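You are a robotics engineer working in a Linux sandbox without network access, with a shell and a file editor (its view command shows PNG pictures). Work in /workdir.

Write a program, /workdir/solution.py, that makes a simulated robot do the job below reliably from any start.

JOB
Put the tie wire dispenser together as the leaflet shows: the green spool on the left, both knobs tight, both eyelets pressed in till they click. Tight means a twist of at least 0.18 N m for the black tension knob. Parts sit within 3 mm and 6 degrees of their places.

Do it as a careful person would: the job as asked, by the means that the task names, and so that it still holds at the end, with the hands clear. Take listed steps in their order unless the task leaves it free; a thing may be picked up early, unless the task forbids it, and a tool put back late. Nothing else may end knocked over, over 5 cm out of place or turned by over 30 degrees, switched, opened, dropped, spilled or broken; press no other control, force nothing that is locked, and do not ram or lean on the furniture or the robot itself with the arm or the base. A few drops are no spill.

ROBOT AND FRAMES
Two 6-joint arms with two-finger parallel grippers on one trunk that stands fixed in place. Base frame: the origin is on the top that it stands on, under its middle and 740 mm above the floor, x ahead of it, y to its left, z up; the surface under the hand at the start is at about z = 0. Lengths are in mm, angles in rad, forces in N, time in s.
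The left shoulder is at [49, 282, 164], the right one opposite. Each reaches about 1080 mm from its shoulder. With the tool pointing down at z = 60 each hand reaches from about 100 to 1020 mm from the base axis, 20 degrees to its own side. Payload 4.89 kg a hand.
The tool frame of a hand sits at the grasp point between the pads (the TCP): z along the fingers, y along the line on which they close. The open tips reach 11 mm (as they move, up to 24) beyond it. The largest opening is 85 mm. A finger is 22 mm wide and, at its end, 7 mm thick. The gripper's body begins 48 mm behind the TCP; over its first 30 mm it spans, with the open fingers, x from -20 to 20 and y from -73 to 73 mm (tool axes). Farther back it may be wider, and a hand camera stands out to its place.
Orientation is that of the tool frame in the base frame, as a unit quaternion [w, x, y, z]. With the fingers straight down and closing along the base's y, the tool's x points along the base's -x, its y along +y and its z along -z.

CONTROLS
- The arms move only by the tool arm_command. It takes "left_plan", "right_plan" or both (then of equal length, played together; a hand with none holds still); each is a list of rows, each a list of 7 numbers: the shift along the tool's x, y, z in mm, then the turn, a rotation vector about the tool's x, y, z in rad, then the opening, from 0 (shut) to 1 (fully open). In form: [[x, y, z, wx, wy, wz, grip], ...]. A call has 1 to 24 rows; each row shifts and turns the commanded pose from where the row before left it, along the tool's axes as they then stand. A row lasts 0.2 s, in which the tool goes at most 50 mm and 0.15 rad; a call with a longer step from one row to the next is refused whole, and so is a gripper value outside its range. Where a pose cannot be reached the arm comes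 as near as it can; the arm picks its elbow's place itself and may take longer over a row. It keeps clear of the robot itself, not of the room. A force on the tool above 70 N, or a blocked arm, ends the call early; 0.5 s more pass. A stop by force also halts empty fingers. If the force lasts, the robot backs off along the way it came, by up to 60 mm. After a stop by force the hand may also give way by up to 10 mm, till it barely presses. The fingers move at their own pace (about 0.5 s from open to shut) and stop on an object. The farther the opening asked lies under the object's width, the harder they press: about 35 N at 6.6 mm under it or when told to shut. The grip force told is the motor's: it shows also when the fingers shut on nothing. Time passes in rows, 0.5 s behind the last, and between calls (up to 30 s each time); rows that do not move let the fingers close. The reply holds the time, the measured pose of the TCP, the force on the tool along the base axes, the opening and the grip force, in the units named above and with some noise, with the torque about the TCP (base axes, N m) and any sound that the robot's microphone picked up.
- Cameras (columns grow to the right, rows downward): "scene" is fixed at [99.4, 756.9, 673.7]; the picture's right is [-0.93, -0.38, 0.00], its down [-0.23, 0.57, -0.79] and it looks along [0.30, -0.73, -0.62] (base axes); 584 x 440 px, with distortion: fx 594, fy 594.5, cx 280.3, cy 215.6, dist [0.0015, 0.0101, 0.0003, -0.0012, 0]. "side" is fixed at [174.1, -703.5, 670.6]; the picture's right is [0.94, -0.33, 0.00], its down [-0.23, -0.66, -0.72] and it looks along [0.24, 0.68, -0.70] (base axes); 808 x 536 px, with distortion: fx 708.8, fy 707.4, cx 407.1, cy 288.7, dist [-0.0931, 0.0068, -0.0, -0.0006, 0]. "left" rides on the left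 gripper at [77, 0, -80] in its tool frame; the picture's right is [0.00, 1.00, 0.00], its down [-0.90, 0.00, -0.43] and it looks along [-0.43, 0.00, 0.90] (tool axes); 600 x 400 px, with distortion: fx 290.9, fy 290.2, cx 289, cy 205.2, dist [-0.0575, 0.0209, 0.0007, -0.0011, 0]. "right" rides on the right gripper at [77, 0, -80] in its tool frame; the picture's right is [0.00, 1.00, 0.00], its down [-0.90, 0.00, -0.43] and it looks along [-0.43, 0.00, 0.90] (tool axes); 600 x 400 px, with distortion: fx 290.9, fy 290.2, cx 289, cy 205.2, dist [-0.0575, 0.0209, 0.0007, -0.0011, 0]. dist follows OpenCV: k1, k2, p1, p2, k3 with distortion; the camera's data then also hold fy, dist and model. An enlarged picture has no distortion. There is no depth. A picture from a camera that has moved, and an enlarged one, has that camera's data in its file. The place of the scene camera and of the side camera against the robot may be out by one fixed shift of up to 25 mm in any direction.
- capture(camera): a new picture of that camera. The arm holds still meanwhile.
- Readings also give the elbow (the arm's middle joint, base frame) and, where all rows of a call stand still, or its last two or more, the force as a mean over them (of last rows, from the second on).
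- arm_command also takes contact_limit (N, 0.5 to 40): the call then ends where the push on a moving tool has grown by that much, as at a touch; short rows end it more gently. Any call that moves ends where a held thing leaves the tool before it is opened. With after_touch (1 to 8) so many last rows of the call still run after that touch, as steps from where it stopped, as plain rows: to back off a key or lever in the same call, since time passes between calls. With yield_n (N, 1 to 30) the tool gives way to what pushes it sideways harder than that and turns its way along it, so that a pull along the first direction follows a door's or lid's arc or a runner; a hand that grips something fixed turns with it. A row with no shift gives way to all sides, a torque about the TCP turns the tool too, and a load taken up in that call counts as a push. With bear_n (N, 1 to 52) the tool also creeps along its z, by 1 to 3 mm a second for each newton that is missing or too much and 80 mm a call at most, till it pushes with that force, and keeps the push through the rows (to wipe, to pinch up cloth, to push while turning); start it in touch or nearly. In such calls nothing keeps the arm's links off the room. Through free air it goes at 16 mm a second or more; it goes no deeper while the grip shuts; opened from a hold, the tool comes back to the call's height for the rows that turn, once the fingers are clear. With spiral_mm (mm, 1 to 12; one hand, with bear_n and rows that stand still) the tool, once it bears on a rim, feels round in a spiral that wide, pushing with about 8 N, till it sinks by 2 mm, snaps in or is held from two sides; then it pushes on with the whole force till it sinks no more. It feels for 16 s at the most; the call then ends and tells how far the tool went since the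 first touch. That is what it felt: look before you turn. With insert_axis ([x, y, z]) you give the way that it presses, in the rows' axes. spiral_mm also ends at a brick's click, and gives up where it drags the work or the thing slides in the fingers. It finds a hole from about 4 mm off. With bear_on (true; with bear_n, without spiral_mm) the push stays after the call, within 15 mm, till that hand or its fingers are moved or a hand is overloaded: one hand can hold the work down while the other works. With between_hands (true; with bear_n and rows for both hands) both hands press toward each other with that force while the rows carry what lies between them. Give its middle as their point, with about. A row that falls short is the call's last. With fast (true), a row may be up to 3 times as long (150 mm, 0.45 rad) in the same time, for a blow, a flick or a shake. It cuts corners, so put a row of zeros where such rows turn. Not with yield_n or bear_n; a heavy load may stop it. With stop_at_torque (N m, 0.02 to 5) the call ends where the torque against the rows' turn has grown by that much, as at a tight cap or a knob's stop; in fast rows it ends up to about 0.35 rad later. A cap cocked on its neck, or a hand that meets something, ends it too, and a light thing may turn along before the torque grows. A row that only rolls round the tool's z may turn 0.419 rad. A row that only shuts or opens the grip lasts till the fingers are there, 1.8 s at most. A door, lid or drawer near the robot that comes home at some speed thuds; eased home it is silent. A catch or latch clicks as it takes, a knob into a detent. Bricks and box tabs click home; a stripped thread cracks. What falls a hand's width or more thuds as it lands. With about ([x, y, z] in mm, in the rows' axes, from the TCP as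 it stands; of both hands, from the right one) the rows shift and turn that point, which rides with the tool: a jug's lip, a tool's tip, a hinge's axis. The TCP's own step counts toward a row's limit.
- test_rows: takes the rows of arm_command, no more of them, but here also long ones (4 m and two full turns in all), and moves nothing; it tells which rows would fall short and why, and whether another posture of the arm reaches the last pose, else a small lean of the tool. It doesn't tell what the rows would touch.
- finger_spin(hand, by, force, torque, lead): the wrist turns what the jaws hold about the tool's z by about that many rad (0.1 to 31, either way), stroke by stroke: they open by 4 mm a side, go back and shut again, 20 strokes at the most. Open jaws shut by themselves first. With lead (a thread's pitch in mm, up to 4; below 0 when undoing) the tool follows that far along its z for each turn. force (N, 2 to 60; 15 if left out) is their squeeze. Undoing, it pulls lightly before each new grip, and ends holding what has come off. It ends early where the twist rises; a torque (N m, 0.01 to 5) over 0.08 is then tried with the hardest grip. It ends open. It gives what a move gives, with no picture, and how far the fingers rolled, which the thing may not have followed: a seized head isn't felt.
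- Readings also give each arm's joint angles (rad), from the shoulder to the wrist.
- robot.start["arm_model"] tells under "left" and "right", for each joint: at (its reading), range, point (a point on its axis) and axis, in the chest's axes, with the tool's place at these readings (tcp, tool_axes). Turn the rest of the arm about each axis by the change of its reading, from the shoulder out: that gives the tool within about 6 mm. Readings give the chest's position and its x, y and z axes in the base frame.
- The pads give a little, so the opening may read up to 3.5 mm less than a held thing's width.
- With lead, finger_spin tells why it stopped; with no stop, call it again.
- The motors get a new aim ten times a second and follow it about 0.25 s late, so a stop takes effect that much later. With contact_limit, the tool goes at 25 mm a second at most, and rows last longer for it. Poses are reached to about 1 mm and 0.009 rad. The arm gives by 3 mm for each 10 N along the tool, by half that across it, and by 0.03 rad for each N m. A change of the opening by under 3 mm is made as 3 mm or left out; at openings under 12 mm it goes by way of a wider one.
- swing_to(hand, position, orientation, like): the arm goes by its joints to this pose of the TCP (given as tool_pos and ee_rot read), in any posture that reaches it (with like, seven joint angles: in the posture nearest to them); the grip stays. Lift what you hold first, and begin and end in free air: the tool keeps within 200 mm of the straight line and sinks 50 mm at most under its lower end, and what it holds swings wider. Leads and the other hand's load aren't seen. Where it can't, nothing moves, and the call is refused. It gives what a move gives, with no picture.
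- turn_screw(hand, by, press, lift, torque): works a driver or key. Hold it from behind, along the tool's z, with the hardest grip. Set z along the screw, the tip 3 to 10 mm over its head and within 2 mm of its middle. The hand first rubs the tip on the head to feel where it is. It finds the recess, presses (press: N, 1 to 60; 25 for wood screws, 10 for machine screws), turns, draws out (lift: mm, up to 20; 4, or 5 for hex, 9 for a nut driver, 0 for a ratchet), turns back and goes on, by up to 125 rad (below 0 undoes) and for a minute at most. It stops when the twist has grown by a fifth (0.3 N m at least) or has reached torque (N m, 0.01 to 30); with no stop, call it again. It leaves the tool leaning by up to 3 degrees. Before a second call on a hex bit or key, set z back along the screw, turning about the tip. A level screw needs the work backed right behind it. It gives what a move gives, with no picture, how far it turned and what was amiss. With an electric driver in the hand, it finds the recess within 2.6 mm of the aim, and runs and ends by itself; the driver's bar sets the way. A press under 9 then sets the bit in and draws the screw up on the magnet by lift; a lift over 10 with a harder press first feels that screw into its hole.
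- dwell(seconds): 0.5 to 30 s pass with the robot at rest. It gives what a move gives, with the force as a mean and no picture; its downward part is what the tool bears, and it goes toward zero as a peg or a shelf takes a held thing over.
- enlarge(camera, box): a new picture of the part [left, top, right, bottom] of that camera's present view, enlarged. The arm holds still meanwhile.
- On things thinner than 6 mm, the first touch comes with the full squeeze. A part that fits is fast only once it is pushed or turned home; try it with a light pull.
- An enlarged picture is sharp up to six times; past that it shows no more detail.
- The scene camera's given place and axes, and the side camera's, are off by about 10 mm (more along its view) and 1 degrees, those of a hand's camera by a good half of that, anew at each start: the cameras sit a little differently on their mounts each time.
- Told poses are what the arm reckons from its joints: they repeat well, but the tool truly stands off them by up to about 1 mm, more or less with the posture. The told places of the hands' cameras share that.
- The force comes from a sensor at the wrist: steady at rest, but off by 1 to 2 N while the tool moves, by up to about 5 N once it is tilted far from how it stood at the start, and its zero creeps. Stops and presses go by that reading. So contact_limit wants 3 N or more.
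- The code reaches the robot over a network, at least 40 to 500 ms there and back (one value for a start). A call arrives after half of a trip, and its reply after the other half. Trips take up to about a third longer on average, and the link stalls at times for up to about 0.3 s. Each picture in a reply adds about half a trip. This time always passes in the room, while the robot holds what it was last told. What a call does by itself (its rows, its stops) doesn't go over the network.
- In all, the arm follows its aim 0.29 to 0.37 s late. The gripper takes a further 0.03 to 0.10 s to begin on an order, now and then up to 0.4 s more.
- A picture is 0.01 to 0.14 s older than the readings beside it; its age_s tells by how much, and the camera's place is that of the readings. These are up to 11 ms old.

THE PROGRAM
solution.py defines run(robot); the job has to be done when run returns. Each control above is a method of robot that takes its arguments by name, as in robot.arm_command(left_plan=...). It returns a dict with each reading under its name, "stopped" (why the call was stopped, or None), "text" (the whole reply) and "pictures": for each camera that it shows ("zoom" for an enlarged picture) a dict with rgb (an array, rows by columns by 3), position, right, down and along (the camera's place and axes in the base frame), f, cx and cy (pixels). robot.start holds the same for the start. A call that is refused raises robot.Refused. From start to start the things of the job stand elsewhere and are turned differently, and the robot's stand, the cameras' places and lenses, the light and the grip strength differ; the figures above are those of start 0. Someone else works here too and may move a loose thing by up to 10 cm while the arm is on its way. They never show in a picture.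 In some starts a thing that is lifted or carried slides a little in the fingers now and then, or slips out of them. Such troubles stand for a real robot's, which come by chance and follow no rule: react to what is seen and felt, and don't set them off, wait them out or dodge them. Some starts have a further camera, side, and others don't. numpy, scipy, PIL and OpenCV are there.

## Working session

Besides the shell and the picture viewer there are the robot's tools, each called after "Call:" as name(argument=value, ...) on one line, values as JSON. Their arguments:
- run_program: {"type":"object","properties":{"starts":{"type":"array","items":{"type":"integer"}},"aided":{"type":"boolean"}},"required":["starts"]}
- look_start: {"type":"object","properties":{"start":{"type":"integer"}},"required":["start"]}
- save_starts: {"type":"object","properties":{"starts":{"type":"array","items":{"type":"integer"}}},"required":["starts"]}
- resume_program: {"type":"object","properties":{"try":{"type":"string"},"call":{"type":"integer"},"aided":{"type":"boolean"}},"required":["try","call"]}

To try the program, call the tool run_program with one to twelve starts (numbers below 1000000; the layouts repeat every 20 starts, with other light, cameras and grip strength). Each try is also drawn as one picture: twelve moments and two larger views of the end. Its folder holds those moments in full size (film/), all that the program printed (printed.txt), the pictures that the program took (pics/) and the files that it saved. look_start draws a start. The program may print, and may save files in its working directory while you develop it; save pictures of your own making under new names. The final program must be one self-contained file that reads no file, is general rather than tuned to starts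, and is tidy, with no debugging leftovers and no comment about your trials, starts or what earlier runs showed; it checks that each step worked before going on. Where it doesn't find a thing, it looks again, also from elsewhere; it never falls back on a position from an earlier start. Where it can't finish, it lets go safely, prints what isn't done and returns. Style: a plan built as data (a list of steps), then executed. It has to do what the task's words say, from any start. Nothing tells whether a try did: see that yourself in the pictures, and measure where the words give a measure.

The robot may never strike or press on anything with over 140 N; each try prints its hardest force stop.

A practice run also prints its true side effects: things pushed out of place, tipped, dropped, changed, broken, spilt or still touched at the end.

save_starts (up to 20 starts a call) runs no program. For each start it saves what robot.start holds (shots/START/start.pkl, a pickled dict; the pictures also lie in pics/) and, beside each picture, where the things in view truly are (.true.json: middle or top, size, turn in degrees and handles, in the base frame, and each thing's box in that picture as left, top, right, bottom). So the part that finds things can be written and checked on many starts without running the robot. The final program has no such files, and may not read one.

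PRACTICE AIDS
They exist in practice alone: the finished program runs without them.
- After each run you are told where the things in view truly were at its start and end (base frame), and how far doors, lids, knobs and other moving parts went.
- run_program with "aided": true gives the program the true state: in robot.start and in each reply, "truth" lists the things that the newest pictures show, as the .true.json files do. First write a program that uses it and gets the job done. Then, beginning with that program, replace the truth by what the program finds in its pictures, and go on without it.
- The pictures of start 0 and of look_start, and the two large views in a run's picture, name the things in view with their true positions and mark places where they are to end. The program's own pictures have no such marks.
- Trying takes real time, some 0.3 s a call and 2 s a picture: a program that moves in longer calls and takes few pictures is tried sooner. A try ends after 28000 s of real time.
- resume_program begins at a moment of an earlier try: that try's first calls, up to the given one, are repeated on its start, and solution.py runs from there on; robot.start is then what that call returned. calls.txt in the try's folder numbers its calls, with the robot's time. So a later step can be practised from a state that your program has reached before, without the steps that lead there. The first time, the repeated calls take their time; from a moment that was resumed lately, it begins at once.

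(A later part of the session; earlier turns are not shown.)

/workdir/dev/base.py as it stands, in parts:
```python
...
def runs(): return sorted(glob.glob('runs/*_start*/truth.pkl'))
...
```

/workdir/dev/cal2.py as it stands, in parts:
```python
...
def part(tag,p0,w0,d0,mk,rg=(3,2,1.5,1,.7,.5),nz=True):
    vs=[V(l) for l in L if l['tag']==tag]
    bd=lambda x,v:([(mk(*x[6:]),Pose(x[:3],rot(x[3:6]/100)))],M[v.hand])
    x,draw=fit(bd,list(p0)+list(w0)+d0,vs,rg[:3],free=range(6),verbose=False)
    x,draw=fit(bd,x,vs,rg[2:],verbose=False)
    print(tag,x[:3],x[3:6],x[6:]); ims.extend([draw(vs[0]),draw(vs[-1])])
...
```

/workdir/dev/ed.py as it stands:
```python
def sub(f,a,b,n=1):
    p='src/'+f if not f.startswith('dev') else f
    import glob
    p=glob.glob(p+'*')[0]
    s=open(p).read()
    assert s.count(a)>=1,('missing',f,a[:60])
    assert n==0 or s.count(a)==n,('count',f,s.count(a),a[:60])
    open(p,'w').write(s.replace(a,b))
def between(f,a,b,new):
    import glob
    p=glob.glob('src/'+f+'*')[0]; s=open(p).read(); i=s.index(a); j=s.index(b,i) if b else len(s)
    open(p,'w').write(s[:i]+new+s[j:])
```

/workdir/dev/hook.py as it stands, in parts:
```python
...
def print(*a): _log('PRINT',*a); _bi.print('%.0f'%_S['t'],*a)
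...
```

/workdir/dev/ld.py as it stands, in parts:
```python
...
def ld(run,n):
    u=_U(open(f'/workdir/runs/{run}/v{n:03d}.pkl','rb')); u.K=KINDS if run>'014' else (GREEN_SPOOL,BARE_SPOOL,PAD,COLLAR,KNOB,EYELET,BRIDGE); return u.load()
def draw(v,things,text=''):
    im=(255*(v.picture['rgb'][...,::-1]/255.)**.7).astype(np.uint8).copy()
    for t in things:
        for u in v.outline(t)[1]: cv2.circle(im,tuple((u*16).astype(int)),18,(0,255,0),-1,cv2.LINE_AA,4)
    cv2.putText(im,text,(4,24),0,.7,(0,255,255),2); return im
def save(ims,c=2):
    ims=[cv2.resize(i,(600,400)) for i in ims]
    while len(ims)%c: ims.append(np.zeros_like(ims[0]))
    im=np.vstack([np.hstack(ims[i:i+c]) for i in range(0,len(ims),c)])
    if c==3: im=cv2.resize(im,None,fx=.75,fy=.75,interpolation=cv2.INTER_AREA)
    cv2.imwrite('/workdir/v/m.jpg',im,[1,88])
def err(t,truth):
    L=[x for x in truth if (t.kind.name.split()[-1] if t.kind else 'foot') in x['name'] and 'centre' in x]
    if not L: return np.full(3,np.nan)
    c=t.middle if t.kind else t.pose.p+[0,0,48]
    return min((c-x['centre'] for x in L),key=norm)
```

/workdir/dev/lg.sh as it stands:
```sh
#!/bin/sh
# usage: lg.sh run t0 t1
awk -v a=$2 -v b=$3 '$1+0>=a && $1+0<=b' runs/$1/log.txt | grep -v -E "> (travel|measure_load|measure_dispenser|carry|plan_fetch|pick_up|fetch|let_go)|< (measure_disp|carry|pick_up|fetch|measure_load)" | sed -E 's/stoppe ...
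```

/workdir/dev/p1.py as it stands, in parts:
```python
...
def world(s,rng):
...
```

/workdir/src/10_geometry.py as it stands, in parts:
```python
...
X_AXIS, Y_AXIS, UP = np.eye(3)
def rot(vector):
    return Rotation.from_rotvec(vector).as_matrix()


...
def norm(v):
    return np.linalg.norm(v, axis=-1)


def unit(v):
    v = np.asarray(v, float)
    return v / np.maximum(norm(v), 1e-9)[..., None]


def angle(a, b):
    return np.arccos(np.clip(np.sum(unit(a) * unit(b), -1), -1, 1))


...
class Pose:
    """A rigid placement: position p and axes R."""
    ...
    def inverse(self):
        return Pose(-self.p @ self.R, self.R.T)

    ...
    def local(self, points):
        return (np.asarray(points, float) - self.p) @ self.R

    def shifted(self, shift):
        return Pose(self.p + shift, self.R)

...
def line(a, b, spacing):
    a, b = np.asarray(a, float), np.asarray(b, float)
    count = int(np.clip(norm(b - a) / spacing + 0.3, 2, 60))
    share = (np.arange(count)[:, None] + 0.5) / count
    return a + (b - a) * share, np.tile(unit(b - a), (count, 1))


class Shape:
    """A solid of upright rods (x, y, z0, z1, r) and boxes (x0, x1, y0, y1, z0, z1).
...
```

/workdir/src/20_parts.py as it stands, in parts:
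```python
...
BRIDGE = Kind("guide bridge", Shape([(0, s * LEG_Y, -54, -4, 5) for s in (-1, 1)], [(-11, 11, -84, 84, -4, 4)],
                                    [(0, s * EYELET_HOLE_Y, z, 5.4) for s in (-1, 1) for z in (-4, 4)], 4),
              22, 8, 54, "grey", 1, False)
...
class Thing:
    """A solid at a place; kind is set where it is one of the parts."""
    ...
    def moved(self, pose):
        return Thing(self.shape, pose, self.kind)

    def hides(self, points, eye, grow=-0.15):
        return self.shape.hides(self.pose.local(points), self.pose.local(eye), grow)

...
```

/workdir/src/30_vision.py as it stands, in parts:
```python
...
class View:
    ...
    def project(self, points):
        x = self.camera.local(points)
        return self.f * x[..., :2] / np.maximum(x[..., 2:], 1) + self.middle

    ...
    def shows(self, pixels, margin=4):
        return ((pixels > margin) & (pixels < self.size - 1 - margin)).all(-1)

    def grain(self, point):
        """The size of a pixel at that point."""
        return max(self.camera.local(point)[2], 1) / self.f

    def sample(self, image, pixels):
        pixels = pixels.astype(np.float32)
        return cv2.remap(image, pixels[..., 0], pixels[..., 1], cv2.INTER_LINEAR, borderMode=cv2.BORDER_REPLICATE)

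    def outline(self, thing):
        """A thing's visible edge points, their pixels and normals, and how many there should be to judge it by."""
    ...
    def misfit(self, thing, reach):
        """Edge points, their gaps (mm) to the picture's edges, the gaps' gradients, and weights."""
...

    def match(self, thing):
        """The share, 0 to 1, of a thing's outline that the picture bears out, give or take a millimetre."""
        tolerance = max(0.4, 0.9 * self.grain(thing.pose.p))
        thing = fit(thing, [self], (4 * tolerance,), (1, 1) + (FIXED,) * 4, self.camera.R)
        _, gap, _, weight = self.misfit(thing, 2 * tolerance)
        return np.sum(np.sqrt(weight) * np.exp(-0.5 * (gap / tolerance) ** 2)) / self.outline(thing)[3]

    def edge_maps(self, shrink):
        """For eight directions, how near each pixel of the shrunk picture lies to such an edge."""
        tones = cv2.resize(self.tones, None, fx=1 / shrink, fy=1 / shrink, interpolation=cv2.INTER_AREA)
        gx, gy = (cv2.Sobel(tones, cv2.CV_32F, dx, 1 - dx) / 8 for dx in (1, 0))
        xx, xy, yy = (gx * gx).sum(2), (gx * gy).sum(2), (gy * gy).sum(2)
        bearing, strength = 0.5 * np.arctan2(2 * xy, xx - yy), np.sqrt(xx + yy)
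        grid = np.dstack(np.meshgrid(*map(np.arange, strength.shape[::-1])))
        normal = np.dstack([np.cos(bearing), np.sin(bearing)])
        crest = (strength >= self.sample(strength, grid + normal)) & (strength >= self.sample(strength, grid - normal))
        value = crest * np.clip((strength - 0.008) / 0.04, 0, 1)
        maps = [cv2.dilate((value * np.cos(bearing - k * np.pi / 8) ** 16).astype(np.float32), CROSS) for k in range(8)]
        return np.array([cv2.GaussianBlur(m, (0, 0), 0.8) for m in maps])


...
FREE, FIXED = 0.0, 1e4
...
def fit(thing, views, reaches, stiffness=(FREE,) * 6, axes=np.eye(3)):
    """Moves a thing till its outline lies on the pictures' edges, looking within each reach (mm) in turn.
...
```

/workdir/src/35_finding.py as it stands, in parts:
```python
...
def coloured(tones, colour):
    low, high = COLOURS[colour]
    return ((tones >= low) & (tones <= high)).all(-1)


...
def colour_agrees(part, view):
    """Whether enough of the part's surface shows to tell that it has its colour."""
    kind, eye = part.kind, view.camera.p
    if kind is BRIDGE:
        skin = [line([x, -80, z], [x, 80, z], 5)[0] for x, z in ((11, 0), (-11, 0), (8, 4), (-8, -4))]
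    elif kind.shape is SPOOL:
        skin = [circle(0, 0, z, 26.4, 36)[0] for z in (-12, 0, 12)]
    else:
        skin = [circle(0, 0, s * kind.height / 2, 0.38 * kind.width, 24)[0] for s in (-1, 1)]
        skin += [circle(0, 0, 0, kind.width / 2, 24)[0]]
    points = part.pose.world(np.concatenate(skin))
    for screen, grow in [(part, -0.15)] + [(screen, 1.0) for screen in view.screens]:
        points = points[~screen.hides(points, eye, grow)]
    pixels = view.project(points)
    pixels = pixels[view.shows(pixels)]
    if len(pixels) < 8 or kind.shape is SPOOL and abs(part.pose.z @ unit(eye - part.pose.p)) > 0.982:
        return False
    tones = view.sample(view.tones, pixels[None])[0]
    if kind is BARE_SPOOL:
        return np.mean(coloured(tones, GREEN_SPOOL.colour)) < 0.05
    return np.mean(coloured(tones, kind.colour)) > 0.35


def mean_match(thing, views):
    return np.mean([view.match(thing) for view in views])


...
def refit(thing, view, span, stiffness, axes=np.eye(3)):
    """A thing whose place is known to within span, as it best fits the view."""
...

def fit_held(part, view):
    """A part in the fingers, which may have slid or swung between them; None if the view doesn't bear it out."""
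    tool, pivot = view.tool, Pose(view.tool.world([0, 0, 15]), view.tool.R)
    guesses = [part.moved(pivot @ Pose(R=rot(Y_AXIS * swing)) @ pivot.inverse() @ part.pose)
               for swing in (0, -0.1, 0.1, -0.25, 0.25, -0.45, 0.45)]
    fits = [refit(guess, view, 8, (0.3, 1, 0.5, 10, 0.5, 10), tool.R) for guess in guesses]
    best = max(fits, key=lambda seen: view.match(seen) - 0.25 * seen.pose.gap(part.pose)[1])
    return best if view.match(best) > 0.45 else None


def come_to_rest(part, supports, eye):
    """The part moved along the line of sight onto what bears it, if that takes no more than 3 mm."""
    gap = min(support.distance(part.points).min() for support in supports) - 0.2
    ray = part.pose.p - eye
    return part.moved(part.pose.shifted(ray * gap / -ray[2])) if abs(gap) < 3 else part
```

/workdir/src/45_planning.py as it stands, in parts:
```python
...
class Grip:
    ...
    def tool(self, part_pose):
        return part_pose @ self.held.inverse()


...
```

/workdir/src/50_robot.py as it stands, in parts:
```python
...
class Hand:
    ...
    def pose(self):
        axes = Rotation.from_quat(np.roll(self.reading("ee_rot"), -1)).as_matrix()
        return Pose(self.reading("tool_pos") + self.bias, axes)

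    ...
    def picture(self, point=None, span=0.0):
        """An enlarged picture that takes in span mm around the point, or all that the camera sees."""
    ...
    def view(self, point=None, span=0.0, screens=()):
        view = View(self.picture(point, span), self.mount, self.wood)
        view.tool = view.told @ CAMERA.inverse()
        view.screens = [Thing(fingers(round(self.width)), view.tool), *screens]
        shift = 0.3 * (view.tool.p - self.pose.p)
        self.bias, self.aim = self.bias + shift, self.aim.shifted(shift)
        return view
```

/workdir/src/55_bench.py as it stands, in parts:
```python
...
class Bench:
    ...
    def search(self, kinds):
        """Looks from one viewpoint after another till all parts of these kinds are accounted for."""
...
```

```bash
cd /workdir && dev/lg.sh 015_start8 190 207 170 | tail -14; dev/lg.sh 015_start8 838 849 170 | head -12; cat > /tmp/a.py <<'EOF'
exec(open('/workdir/dev/ld.py').read())
ims=[cv2.imread('/workdir/runs/015_start2/v010.jpg'),cv2.imread('/workdir/runs/015_start2/v084.jpg'),cv2.imread('/workdir/runs/015_start8/v036.jpg'),cv2.imread('/workdir/runs/015_start8/v034.jpg')]
save(ims)
EOF
python /tmp/a.py
```

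```text
 192.3 > hover left <goal [402.5 78.5 63.8]>
 195.4 c125 L 3 [438.5 57.7 167.2] F [-1.7 0.5 -3.2] w 54.5 g 21.8 j6 -0.00 
 195.4 < hover <placing [402.5 78.5 63.8] drop 0>
 195.4 #033 fit_held <green spool [434.6 60.2 149.3] z[0. -0.003 1. ]> -> <green spool [440.7 57.1 151.6] z[-0.249 0.139 0.958]> m 0.62 err [8.7 -5.9 14.6] tilt 17/14 0.3
 195.4 > hover left <goal [402.5 78.5 63.8]>
 198.7 c128 L 4 [437.2 58.9 164.6] F [-2.2 0.9 -3.3] Tz -0.080 w 54.5 g 21.9 j6 -0.00 
 198.7 < hover <placing [402.5 78.5 63.8] drop 0>
 198.7 #034 fit_held <green spool [435.4 60.2 149.1] z[0.002 -0.002 1. ]> -> <green spool [435.6 60.3 149. ] z[-0.002 0. 1. ]> m 0.54 err [12.6 -7.7 11. ] tilt 0/31 0.3s
 198.7 #035 refit <thing [374.6 30.2 13.6]> -> <thing [375.5 30.7 13.6]> m 0.68 0.2s
 201.6 c131 L 2 [404.1 76.8 164.6] F [-2. 0.4 -1.4] Tz -0.060 w 53.6 g 19.7 j6 -0.00 
 202.8 c132 L 1 [403.9 76.8 158.3] F [-4.9 2.9 14.9] w 53.6 g 20.4 j6 -0.00 
 203.9 c133 L 1 [405.6 76.5 148.8] F [1.3 -3.7 -0.4] w 53.6 g 19.7 j6 0.01 
 205.1 c134 L 1 [404.5 77.5 151.3] F [0.6 -3.6 -4.1] w 53.6 g 20.6 j6 -0.01 
 206.8 c135 L 17 {'CL': 8} [403.8 77.2 144.5] F [-2.8 -3. -3.6] w 53.6 g 20.3 j6 -0.01 STOP4 touch
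 838.5 c460 L 12 [376.6 231.1 148.1] F [-0.6 0.3 0.7] w 40.5 g 0.0 j6 -0.09 
 838.5 #096 refit <guide bridge [376.5 231.4 68.2]> -> <guide bridge [376. 230.9 68.2]> m 0.95 err [-0. -0.1 0.2] tilt 0/0 0.1s
 840.5 c462 L 2 [375.7 230.4 111.1] F [-0.7 0.1 1.3] w 40.5 g 0.0 j6 -0.09 
 842.4 c463 L 5 {'CL': 6.0} [375.7 230. 87.9] F [-0.5 0.4 0.7] w 40.5 g 0.0 j6 -0.09 
 843.8 c464 L 1 [375.7 230. 88.3] F [-0.6 0.3 1.8] w 22.1 g 24.1 j6 -0.09 
 846.0 c465 L 6 {'CL': 6.5} [375.7 229.7 113.5] F [-0.6 0.7 -1.3] w 22.1 g 23.9 j6 -0.09 
 846.0 > put_in left <seat guide bridge +0>
 846.0 > hover left <goal [333.6 30.4 83.8]>
 848.6 c467 L 21 [375.4 230.1 191.3] F [-0.5 0.7 -0.2] w 0.0 g 17.3 j6 -0.09 STOP4 the held thing left the tool; 
 848.6 ! Mishap the guide bridge is no longer in the left hand
 848.6 ! Mishap the guide bridge is no longer in the left hand
 848.6 ! Mishap the guide bridge is no longer in the left hand
```

View /workdir/v/m.jpg

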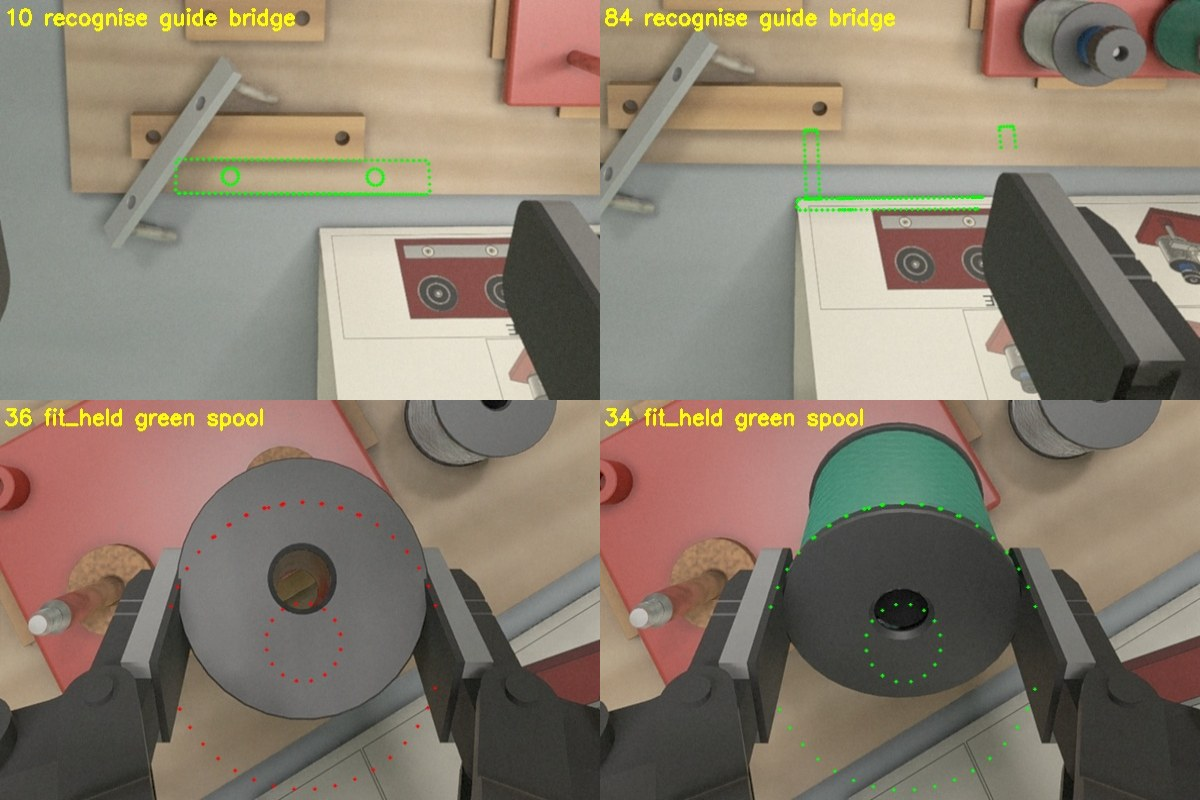

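```bash
cd /workdir && cat > dev/b3.py <<'EOF'
exec(open('dev/ld.py').read())
import os
for run in sorted(os.listdir('runs')):
    if run<'013' or not os.path.exists(f'runs/{run}/log.txt'): continue
    for l in open(f'runs/{run}/log.txt'):
        m=re.search(r'#(\d+) recognise <guide bridge.*-> <',l)
        if not m: continue
        name,a,k,r,T=ld(run,int(m[1])); v=a[1][-1]
        tol=max(0.4,0.9*v.grain(r.pose.p)); t=fit(r,[v],(4*tol,),(1,1)+(FIXED,)*4,v.camera.R)
        pts,gap,g,w=v.misfit(t,2*tol); s=np.sqrt(w)*np.exp(-.5*(gap/tol)**2)
        n=unit(g[:,:2]); M=(n*s[:,None]).T@n; D=n.T@n
        ev=np.sort(np.linalg.eigvals(np.linalg.solve(D,M)).real)
        eye=v.camera.p
        skin=np.concatenate([line([x,-80,z],[x,80,z],5)[0] for x,z in ((11,0),(-11,0),(7,4),(-7,4),(7,-4),(-7,-4))]); P=r.pose.world(skin)
        for sc,gr in [(r,-.15)]+[(x,1.) for x in v.screens]: P=P[~sc.hides(P,eye,gr)]
        px=v.project(P); px=px[v.shows(px)]; tn=v.sample(v.tones,px[None])[0]
        print(run[:3],run[9:],m[1],'err %.0f'%norm(err(r,T)),'m %.2f'%v.match(r),'ev',ev,'grey %.2f'%coloured(tn,'grey').mean(),np.median(tn,0))
EOF
python dev/b3.py
```

```text
013 0 016 err 1 m 0.88 ev [0.88 0.9 ] grey 1.00 [ 0.11 -0.27  0.41]
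013 1 017 err 43 m 0.92 ev [0.58 0.98] grey 1.00 [ 0.08 -0.28  0.4 ]
013 11 018 err 43 m 0.36 ev [0.5  0.95] grey 1.00 [-0.13 -0.26  0.35]
013 19 019 err 1 m 0.88 ev [0.82 0.9 ] grey 1.00 [ 0.17 -0.25  0.42]
013 2 014 err 195 m 0.51 ev [0.74 1.  ] grey 0.84 [ 0.18 -0.17  0.3 ]
013 7 016 err 3 m 0.86 ev [0.61 0.94] grey 1.00 [-0.11 -0.28  0.4 ]
014 0 010 err 540 m 0.24 ev [1. 1.] grey 1.00 [ 0.29 -0.18  0.31]
014 1 010 err 41 m 0.84 ev [0.29 0.94] grey 1.00 [ 0.07 -0.27  0.4 ]
014 4 014 err 48 m 0.36 ev [0.31 0.98] grey 1.00 [ 0.03 -0.3   0.36]
015 0 010 err 2 m 0.88 ev [0.87 0.9 ] grey 1.00 [ 0.02 -0.27  0.4 ]
015 0 076 err 3 m 0.99 ev [0.97 0.99] grey 1.00 [ 0.29 -0.24  0.43]
015 0 077 err 1 m 0.89 ev [0.8  0.92] grey 1.00 [ 0.18 -0.25  0.42]
015 0 082 err 1 m 0.95 ev [0.82 0.99] grey 1.00 [ 0.37 -0.25  0.43]
015 0 083 err 1 m 0.88 ev [0.8  0.91] grey 0.83 [ 0.34 -0.23  0.44]
015 0 088 err 1 m 0.95 ev [0.84 0.99] grey 1.00 [ 0.4  -0.25  0.43]
015 0 089 err 1 m 0.86 ev [0.76 0.9 ] grey 0.78 [ 0.36 -0.23  0.44]
015 13 009 err 6 m 0.94 ev [0.8  0.97] grey 1.00 [ 0.04 -0.28  0.39]
015 13 078 err 2 m 0.85 ev [0.77 0.88] grey 1.00 [ 0.41 -0.24  0.42]
015 13 079 err 1 m 0.89 ev [0.77 0.92] grey 1.00 [ 0.12 -0.27  0.41]
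015 13 084 err 1 m 0.87 ev [0.74 0.9 ] grey 1.00 [ 0.27 -0.25  0.4 ]
015 13 085 err 0 m 0.83 ev [0.76 0.86] grey 0.75 [ 0.46 -0.23  0.42]
015 13 090 err 1 m 0.86 ev [0.74 0.89] grey 1.00 [ 0.22 -0.25  0.4 ]
015 13 091 err 1 m 0.82 ev [0.73 0.85] grey 0.73 [ 0.5  -0.23  0.42]
015 2 010 err 87 m 0.71 ev [0.09 0.82] grey 0.33 [ 0.02 -0.01  0.01]
015 2 084 err 179 m 0.69 ev [0.11 0.83] grey 0.85 [ 0.21 -0.18  0.33]
015 2 090 err 14 m 0.75 ev [0.48 0.87] grey 1.00 [-0.15 -0.24  0.36]
015 2 091 err 0 m 0.79 ev [0.69 0.84] grey 1.00 [-0.05 -0.23  0.36]
015 2 092 err 0 m 0.81 ev [0.71 0.85] grey 1.00 [-0.08 -0.25  0.37]
015 8 009 err 26 m 0.81 ev [0.53 0.88] grey 1.00 [-0.04 -0.26  0.39]
015 8 080 err 13 m 0.76 ev [0.48 0.88] grey 1.00 [ 0.15 -0.24  0.43]
015 8 081 err 5 m 0.64 ev [0.5  0.71] grey 1.00 [-0.42 -0.25  0.4 ]
015 8 088 err 4 m 0.93 ev [0.73 0.98] grey 1.00 [ 0.26 -0.25  0.42]
015 8 089 err 1 m 0.82 ev [0.75 0.85] grey 0.98 [ 0.33 -0.24  0.43]
015 8 094 err 3 m 0.93 ev [0.73 0.98] grey 1.00 [ 0.21 -0.25  0.42]
015 8 095 err 1 m 0.82 ev [0.72 0.86] grey 1.00 [ 0.39 -0.24  0.43]
```

```bash
cd /workdir && cat dev/q7.py; cat > /tmp/e.py <<'EOF'
exec(open('dev/ed.py').read())
between('30','    def match(self, thing):','    def edge_maps','''    def match(self, thing):
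        """The share, 0 to 1, of a thing's outline that the picture bears out, give or take a millimetre.

        Edges of each bearing count alike, so that long sides can't make up for missing ends.
        """
        tolerance = max(0.4, 0.9 * self.grain(thing.pose.p))
        thing = fit(thing, [self], (4 * tolerance,), (1, 1) + (FIXED,) * 4, self.camera.R)
        _, gap, gradient, weight = self.misfit(thing, 2 * tolerance)
        normals = unit(gradient[:, :2])
        shares = np.sum(normals @ np.linalg.inv(normals.T @ normals + 0.1 * np.eye(2)) * normals, 1) / 2
        return shares @ (np.sqrt(weight) * np.exp(-0.5 * (gap / tolerance) ** 2)) * len(gap) / self.outline(thing)[3]

''')
between('35','def fit_held(','def come_to_rest','''def fit_held(part, view):
    """A part in the fingers, which may have slid or swung between them; None if the view doesn't bear it out."""
    def tried(slides, swings):
        pivot = view.tool @ Pose([0, 0, 15])
        guesses = [part.moved(pivot @ Pose(UP * slide, rot(Y_AXIS * swing)) @ pivot.inverse() @ part.pose)
                   for slide in slides for swing in swings]
        return [refit(guess, view, 10, (0.3, 1, 0.5, 10, 0.5, 10), view.tool.R) for guess in guesses]

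    def merit(seen):
        return view.match(seen) - np.dot(seen.pose.gap(part.pose), (0.002, 0.1))

    best = max(tried([0], (0, -0.1, 0.1)), key=merit)
    if view.match(best) < 0.8:
        best = max([best] + tried((0, 6, 12, 18), np.linspace(-0.75, 0.75, 9)), key=merit)
    return best if view.match(best) > (0.45 if part.kind is BRIDGE else 0.6) else None


''')
sub('35','''((11, 0), (-11, 0), (8, 4), (-8, -4))]''','''((11, 0), (-11, 0), (7, 4), (-7, 4), (0, -4))]''')
sub('35','''    return np.mean(coloured(tones, kind.colour)) > 0.35''','''    return np.mean(coloured(tones, kind.colour)) > (0.55 if kind is BRIDGE else 0.35)''')
sub('35','"""Whether enough of the part\'s surface shows to tell that it has its colour."""','"""Whether the part\'s surface shows, and in its colour."""')
EOF
python /tmp/e.py; cat > dev/b4.py <<'EOF'
# usage: b4.py regex runs...   re-runs saved vision calls
exec(open('dev/ld.py').read())
pat=sys.argv[1]
for run in sys.argv[2:]:
    for l in open(f'runs/{run}/log.txt'):
        m=re.search(r'#(\d+) '+pat,l)
        if not m: continue
        name,a,k,r,T=ld(run,int(m[1])); views=a[1] if isinstance(a[1],list) else [a[1]]
        t0=time.time(); n=globals()[name](*a,**k)
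        d=lambda x:'None' if x is None else 'e%.1f m%.2f t%d'%(norm(err(x,T)),mean_match(x,views),np.degrees(angle(x.pose.z,UP)))
        kind=(a[0][0] if isinstance(a[0],list) else a[0]).kind
        if (r is None)!=(n is None) or r is not None and (norm(r.pose.p-n.pose.p)>1 or mean_match(n,views)<.72): print(run[:3],run[9:],m[1],kind and kind.name,d(r),'=>',d(n),'%.1fs'%(time.time()-t0))
EOF
(python dev/b4.py 'recognise <guide bridge' 013_start1 013_start11 013_start2 013_start7 014_start0 014_start1 014_start4 015_start2 015_start8 > /tmp/o1 & python dev/b4.py 'fit_held' 015_start0 015_start2 015_start8 015_start13 013_start7 013_start11 > /tmp/o2; wait); cat /tmp/o1 /tmp/o2
```

```text
# regression of all recorded recognise / refit / fit_held calls
exec(open('dev/ld.py').read())
from collections import defaultdict
S=defaultdict(list)
for run in sys.argv[1:]:
    for f in sorted(glob.glob(f'runs/{run}/v*.pkl')):
        n=int(f[-7:-4]); name,a,k,r,T=ld(run,n)
        if name=='calibrate': continue
        p=globals()[name](*a,**k); v=a[1][-1] if isinstance(a[1],list) else a[1]; g=a[0][0] if isinstance(a[0],list) else a[0]
        key=(name+str(len(a[1]) if isinstance(a[1],list) else ''),g.kind.name if g.kind else 'foot')
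        if (p is None)!=(r is None) or p and p.pose.gap(r.pose)[0]>3: print(run,n,key,r and err(r,T).round(1),p and (err(p,T).round(1),round(v.match(p),2)))
        if p: S[key].append(v.match(p))
for k,m in sorted(S.items()): print(k,len(m),np.sort(m)[:4])
013 1 017 guide bridge e42.6 m0.76 t25 => e0.6 m0.84 t0 0.9s
013 11 018 guide bridge e43.1 m0.28 t77 => e4.1 m0.82 t65 1.0s
013 2 014 guide bridge e194.9 m0.26 t114 => None 0.8s
014 0 010 guide bridge e539.9 m0.23 t118 => None 0.9s
014 1 010 guide bridge e41.2 m0.61 t24 => e1.1 m0.78 t0 0.8s
014 4 014 guide bridge e47.7 m0.26 t77 => e2.2 m0.75 t66 0.7s
015 2 010 guide bridge e87.2 m0.46 t21 => None 0.7s
015 2 084 guide bridge e179.1 m0.47 t65 => None 1.0s
015 2 090 guide bridge e14.3 m0.68 t58 => e14.3 m0.68 t58 1.1s
015 8 009 guide bridge e25.9 m0.70 t78 => e34.7 m0.71 t78 0.7s
015 8 080 guide bridge e12.8 m0.68 t111 => e4.4 m0.73 t82 0.6s
015 8 081 guide bridge e4.7 m0.67 t82 => e4.7 m0.67 t82 1.4s
015 0 097 guide eyelet e0.9 m0.78 t0 => e4.9 m0.80 t0 1.0s
015 0 109 guide eyelet e0.8 m0.73 t0 => e4.6 m0.93 t0 1.1s
015 0 130 guide eyelet e0.5 m0.76 t0 => e5.0 m0.77 t0 1.1s
015 2 094 guide bridge e1.3 m0.55 t44 => e1.3 m0.55 t44 2.0s
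015 2 102 guide eyelet e0.6 m0.70 t0 => e4.7 m0.76 t0 0.9s
015 2 104 guide eyelet e1.0 m0.70 t0 => e4.2 m0.76 t0 1.0s
015 2 108 guide eyelet e0.4 m0.80 t0 => e4.6 m0.85 t0 1.0s
015 2 125 guide eyelet e1.1 m0.79 t0 => e4.3 m0.83 t0 1.2s
015 2 137 guide eyelet e0.7 m0.78 t0 => e4.4 m0.84 t0 1.4s
015 8 032 green spool e13.5 m0.64 t14 => e0.9 m0.80 t0 1.6s
015 8 033 green spool e18.0 m0.59 t16 => e1.2 m0.70 t12 1.8s
015 8 034 green spool e18.4 m0.52 t0 => e0.9 m0.81 t31 1.7s
015 8 036 green spool None => e1.1 m0.97 t10 1.7s
015 8 037 green spool e11.1 m0.46 t23 => e0.6 m0.97 t10 1.4s
015 8 083 guide bridge e4.3 m0.63 t45 => e4.3 m0.63 t45 1.9s
015 8 093 guide bridge e1.2 m0.79 t0 => e1.2 m0.91 t0 2.1s
015 8 100 guide eyelet e0.8 m0.72 t5 => e5.2 m0.80 t0 1.0s
015 8 106 guide eyelet e0.6 m0.76 t0 => e5.4 m0.77 t0 1.0s
015 8 108 guide eyelet e1.6 m0.77 t1 => e6.0 m0.80 t0 1.1s
015 8 112 guide eyelet e0.9 m0.76 t0 => e5.6 m0.77 t0 1.0s
015 8 121 guide eyelet e0.5 m0.72 t0 => e4.3 m0.80 t0 1.0s
015 8 123 guide eyelet e0.5 m0.71 t0 => e5.1 m0.81 t0 1.1s
015 8 127 guide eyelet e0.6 m0.75 t0 => e5.1 m0.78 t0 1.0s
015 13 103 guide eyelet e1.6 m0.80 t0 => e5.1 m0.82 t0 1.0s
015 13 105 guide eyelet e1.5 m0.73 t0 => e5.2 m0.79 t0 1.1s
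015 13 124 guide eyelet e0.7 m0.75 t0 => e5.5 m0.84 t1 1.0s
013 7 073 tension knob e0.8 m0.72 t0 => e4.2 m0.85 t0 1.4s
013 7 108 tension knob e1.3 m0.76 t0 => e5.5 m0.82 t0 1.3s
013 7 126 tension knob e0.7 m0.77 t5 => e4.6 m0.87 t0 1.3s
013 7 132 tension knob e1.0 m0.79 t4 => e5.4 m0.87 t0 1.3s
013 11 058 thrust collar e2.5 m0.74 t89 => e3.7 m0.76 t89 0.9s
013 11 074 thrust collar e2.3 m0.78 t89 => e4.0 m0.80 t89 0.9s
013 11 098 thrust collar e1.9 m0.75 t90 => e3.5 m0.80 t90 0.9s
013 11 102 thrust collar e2.3 m0.72 t89 => e4.0 m0.80 t90 0.9s
013 11 114 thrust collar e2.5 m0.71 t90 => e2.8 m0.85 t91 0.9s
013 11 118 thrust collar e2.0 m0.75 t90 => e4.3 m0.82 t90 0.9s
013 11 122 thrust collar e1.8 m0.74 t90 => e3.9 m0.80 t90 0.9s
013 11 130 thrust collar e2.7 m0.77 t90 => e3.8 m0.80 t90 1.0s
013 11 134 thrust collar e2.0 m0.80 t90 => e4.1 m0.84 t90 1.0s
013 11 181 tension knob e9.7 m0.61 t5 => e10.1 m0.62 t10 1.3s
```

```bash
cd /workdir && cat > /tmp/a.py <<'EOF'
exec(open('/workdir/dev/ld.py').read())
ims=[]
for run,n in (('015_start0',109),('015_start8',106),('013_start7',108)):
    name,a,k,r,T=ld(run,n); v=a[1]; new=fit_held(*a)
    print(v.tool.local(a[0].pose.p),v.tool.local(r.pose.p),v.tool.local(new.pose.p),err(r,T))
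    ims+=[draw(v,[r],'old'),draw(v,[new],'new')]
save(ims[0::2]+ims[1::2],3)
EOF
python /tmp/a.py
```

```text
[-3.8   0.25 20.48] [-2.9   0.49 21.23] [-5.58  0.61 25.47] [0.11 0.1  0.76]
[-0.22  0.2  20.86] [ 0.12  0.32 21.39] [-3.14  0.21 24.92] [ 0.08  0.1  -0.63]
[-0.04 -0.08 19.49] [-0.34 -0.05 19.89] [-2.76 -0.18 23.39] [-0.54  0.   -1.17]
```

View /workdir/v/m.jpg

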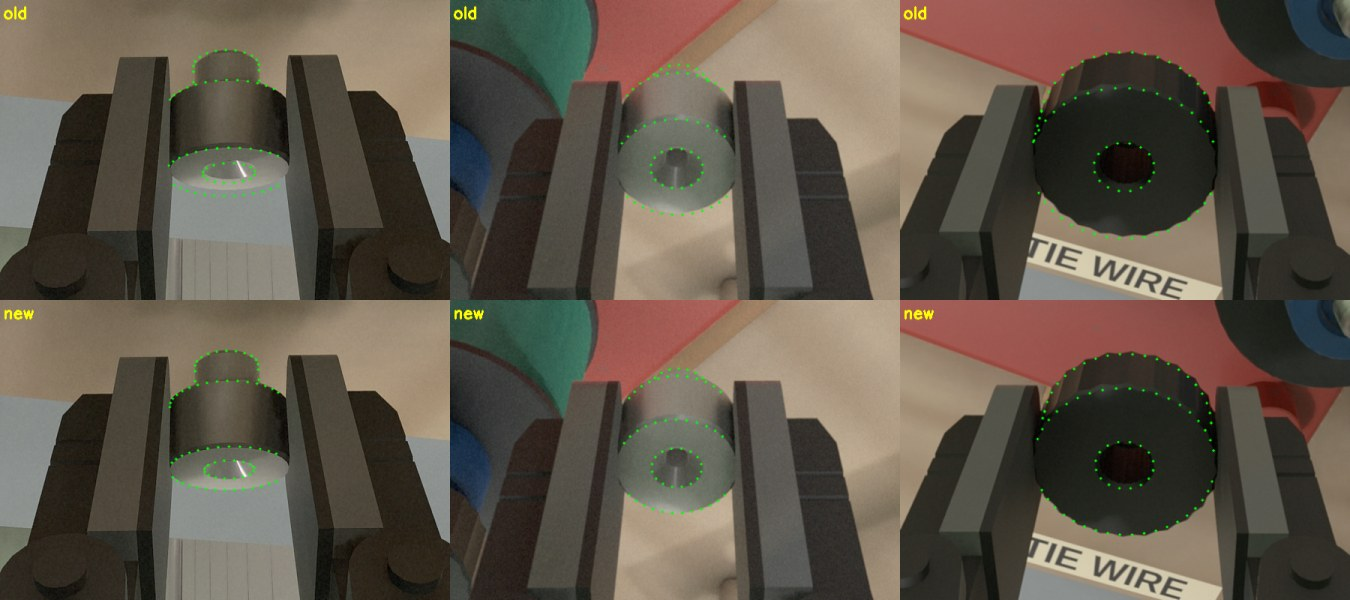

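```bash
cd /workdir && cat > /tmp/a.py <<'EOF'
exec(open('/workdir/dev/ld.py').read())
ims=[]
for run,n,w in (('015_start0',109,110),('015_start13',124,110),('015_start0',65,130)):
    name,a,k,r,T=ld(run,n); v=a[1]; c=v.project(r.pose.p).astype(int)
    im=(255*(v.picture['rgb'][...,::-1]/255.)**.6).astype(np.uint8)
    im=cv2.copyMakeBorder(im,200,200,200,200,0)[c[1]+200-w:c[1]+200+w,c[0]+200-w:c[0]+200+w]
    ims.append(cv2.resize(im,(500,500),interpolation=cv2.INTER_CUBIC)); print(v.grain(r.pose.p)*2*w/500)
cv2.imwrite('/workdir/v/m.jpg',np.hstack(ims),[1,92])
EOF
python /tmp/a.py
```

```text
0.04784245034745535
0.04784648954936294
0.06730453095996246
```

View /workdir/v/m.jpg

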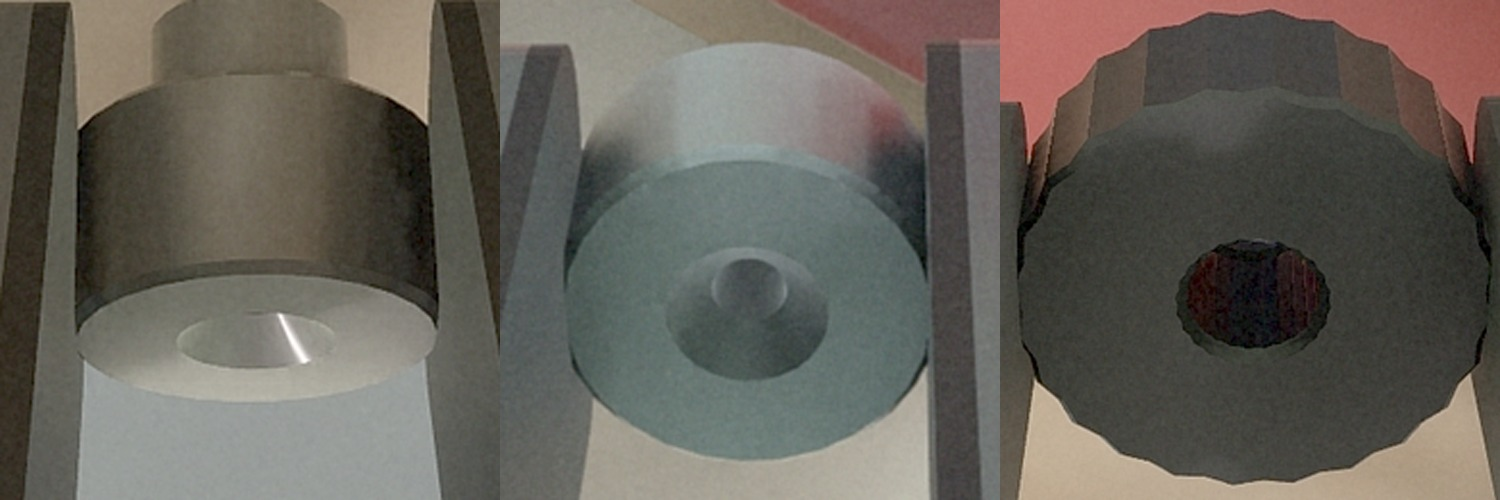

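```bash
cd /workdir && cat > dev/b5.py <<'EOF'
exec(open('dev/ld.py').read())
import os
which=sys.argv[1]
D=[]
for run in sorted(os.listdir('runs')):
    if run<'013' or not os.path.exists(f'runs/{run}/log.txt'): continue
    for l in open(f'runs/{run}/log.txt'):
        m=re.search(r'#(\d+) (fit_held|refit) <(guide|tension) '+which+'.*-> <',l)
        if m:
            name,a,k,r,T=ld(run,int(m[1])); e=err(r,T)
            if norm(e)<1.8 and a[1].match(r)>.68: D.append((name,a[1],r.moved(r.pose.shifted(-UP*e[2]*.5))))
D=[d for d in D if d[0]=='fit_held'][:14]+[d for d in D if d[0]=='refit'][:14]
def shape(p):
    if which=='eyelet':
        R,c,top,bot,sh,bore=p; return Shape([(0,0,bot,top-c,R),(0,0,-12,bot,sh)]+[(0,0,top-c,top,R-c)]*int(c>.01),rims=[(0,0,top,bore)],spacing=1.5)
    R,c,top,bot,bore=p; return Shape([(0,0,bot,top-c,R),(0,0,-10.5,bot,9.3)]+[(0,0,top-c,top,R-c)]*int(c>.01),rims=[(0,0,top,bore),(0,0,-10.5,5)],spacing=2.2)
def score(p,full=False):
    S=shape(p); out=[]
    for name,v,r in D:
        t=fit(Thing(S,r.pose,r.kind),[v],(1,.7,.5),(0,0,FIXED,FIXED,FIXED,FIXED))
        _,gap,_,w=v.misfit(t,.8)
        if full:
            f=fit(t,[v],(1,.7,.7,.5,.5,.5),(0,0,0,FIXED,FIXED,FIXED)); out.append((v.match(t),f.pose.p[2]-t.pose.p[2]))
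        else: out.append(np.mean(np.sqrt(w)*np.exp(-.5*(gap/.25)**2)))
    return np.array(out) if full else np.mean(out)
def show(p): o=score(p,True); n=sum(d[0]=='fit_held' for d in D); print(np.round(p,2),'held m %.2f min %.2f dz %.1f+-%.1f'%(o[:n,0].mean(),o[:n,0].min(),o[:n,1].mean(),o[:n,1].std()),'| free m %.2f dz %.1f+-%.1f'%(o[n:,0].mean(),o[n:,1].mean(),o[n:,1].std()))
p0=[8.9,0,5,-5,5,3.7] if which=='eyelet' else [15.5,0,5.4,-5.5,5]
print(len(D)); show(p0)
for c in (0,.55):
    p=np.array(p0,float); p[1]=c; best=score(p)
    for step in (.2,.2,.1):
        for i in range(len(p)):
            if i==2 or i==1 and not c: continue
            for s in (step,-step):
                q=p.copy(); q[i]+=s; sc=score(q)
                if sc>best: best,p=sc,q; break
    show(p)
EOF
(python dev/b5.py eyelet > /tmp/o1 & python dev/b5.py knob > /tmp/o2; wait); cat /tmp/o1 /tmp/o2
```

```text
28
[ 8.9  0.   5.  -5.   5.   3.7] held m 0.81 min 0.74 dz -1.9+-0.7 | free m 0.91 dz -0.2+-0.9
[ 8.9  0.   5.  -4.5  4.7  3.7] held m 0.82 min 0.71 dz -1.0+-0.7 | free m 0.92 dz 0.2+-0.6
[ 9.    0.65  5.   -4.7   4.8   3.7 ] held m 0.85 min 0.80 dz -0.2+-0.5 | free m 0.82 dz 0.2+-0.6
28
[15.5  0.   5.4 -5.5  5. ] held m 0.88 min 0.84 dz -0.1+-0.3 | free m 0.86 dz 1.1+-0.8
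[15.6  0.   5.4 -5.4  5. ] held m 0.87 min 0.84 dz -0.6+-0.3 | free m 0.88 dz 0.4+-0.6
[15.7   0.05  5.4  -5.    5.  ] held m 0.90 min 0.86 dz -0.4+-0.4 | free m 0.92 dz 0.2+-0.3
```

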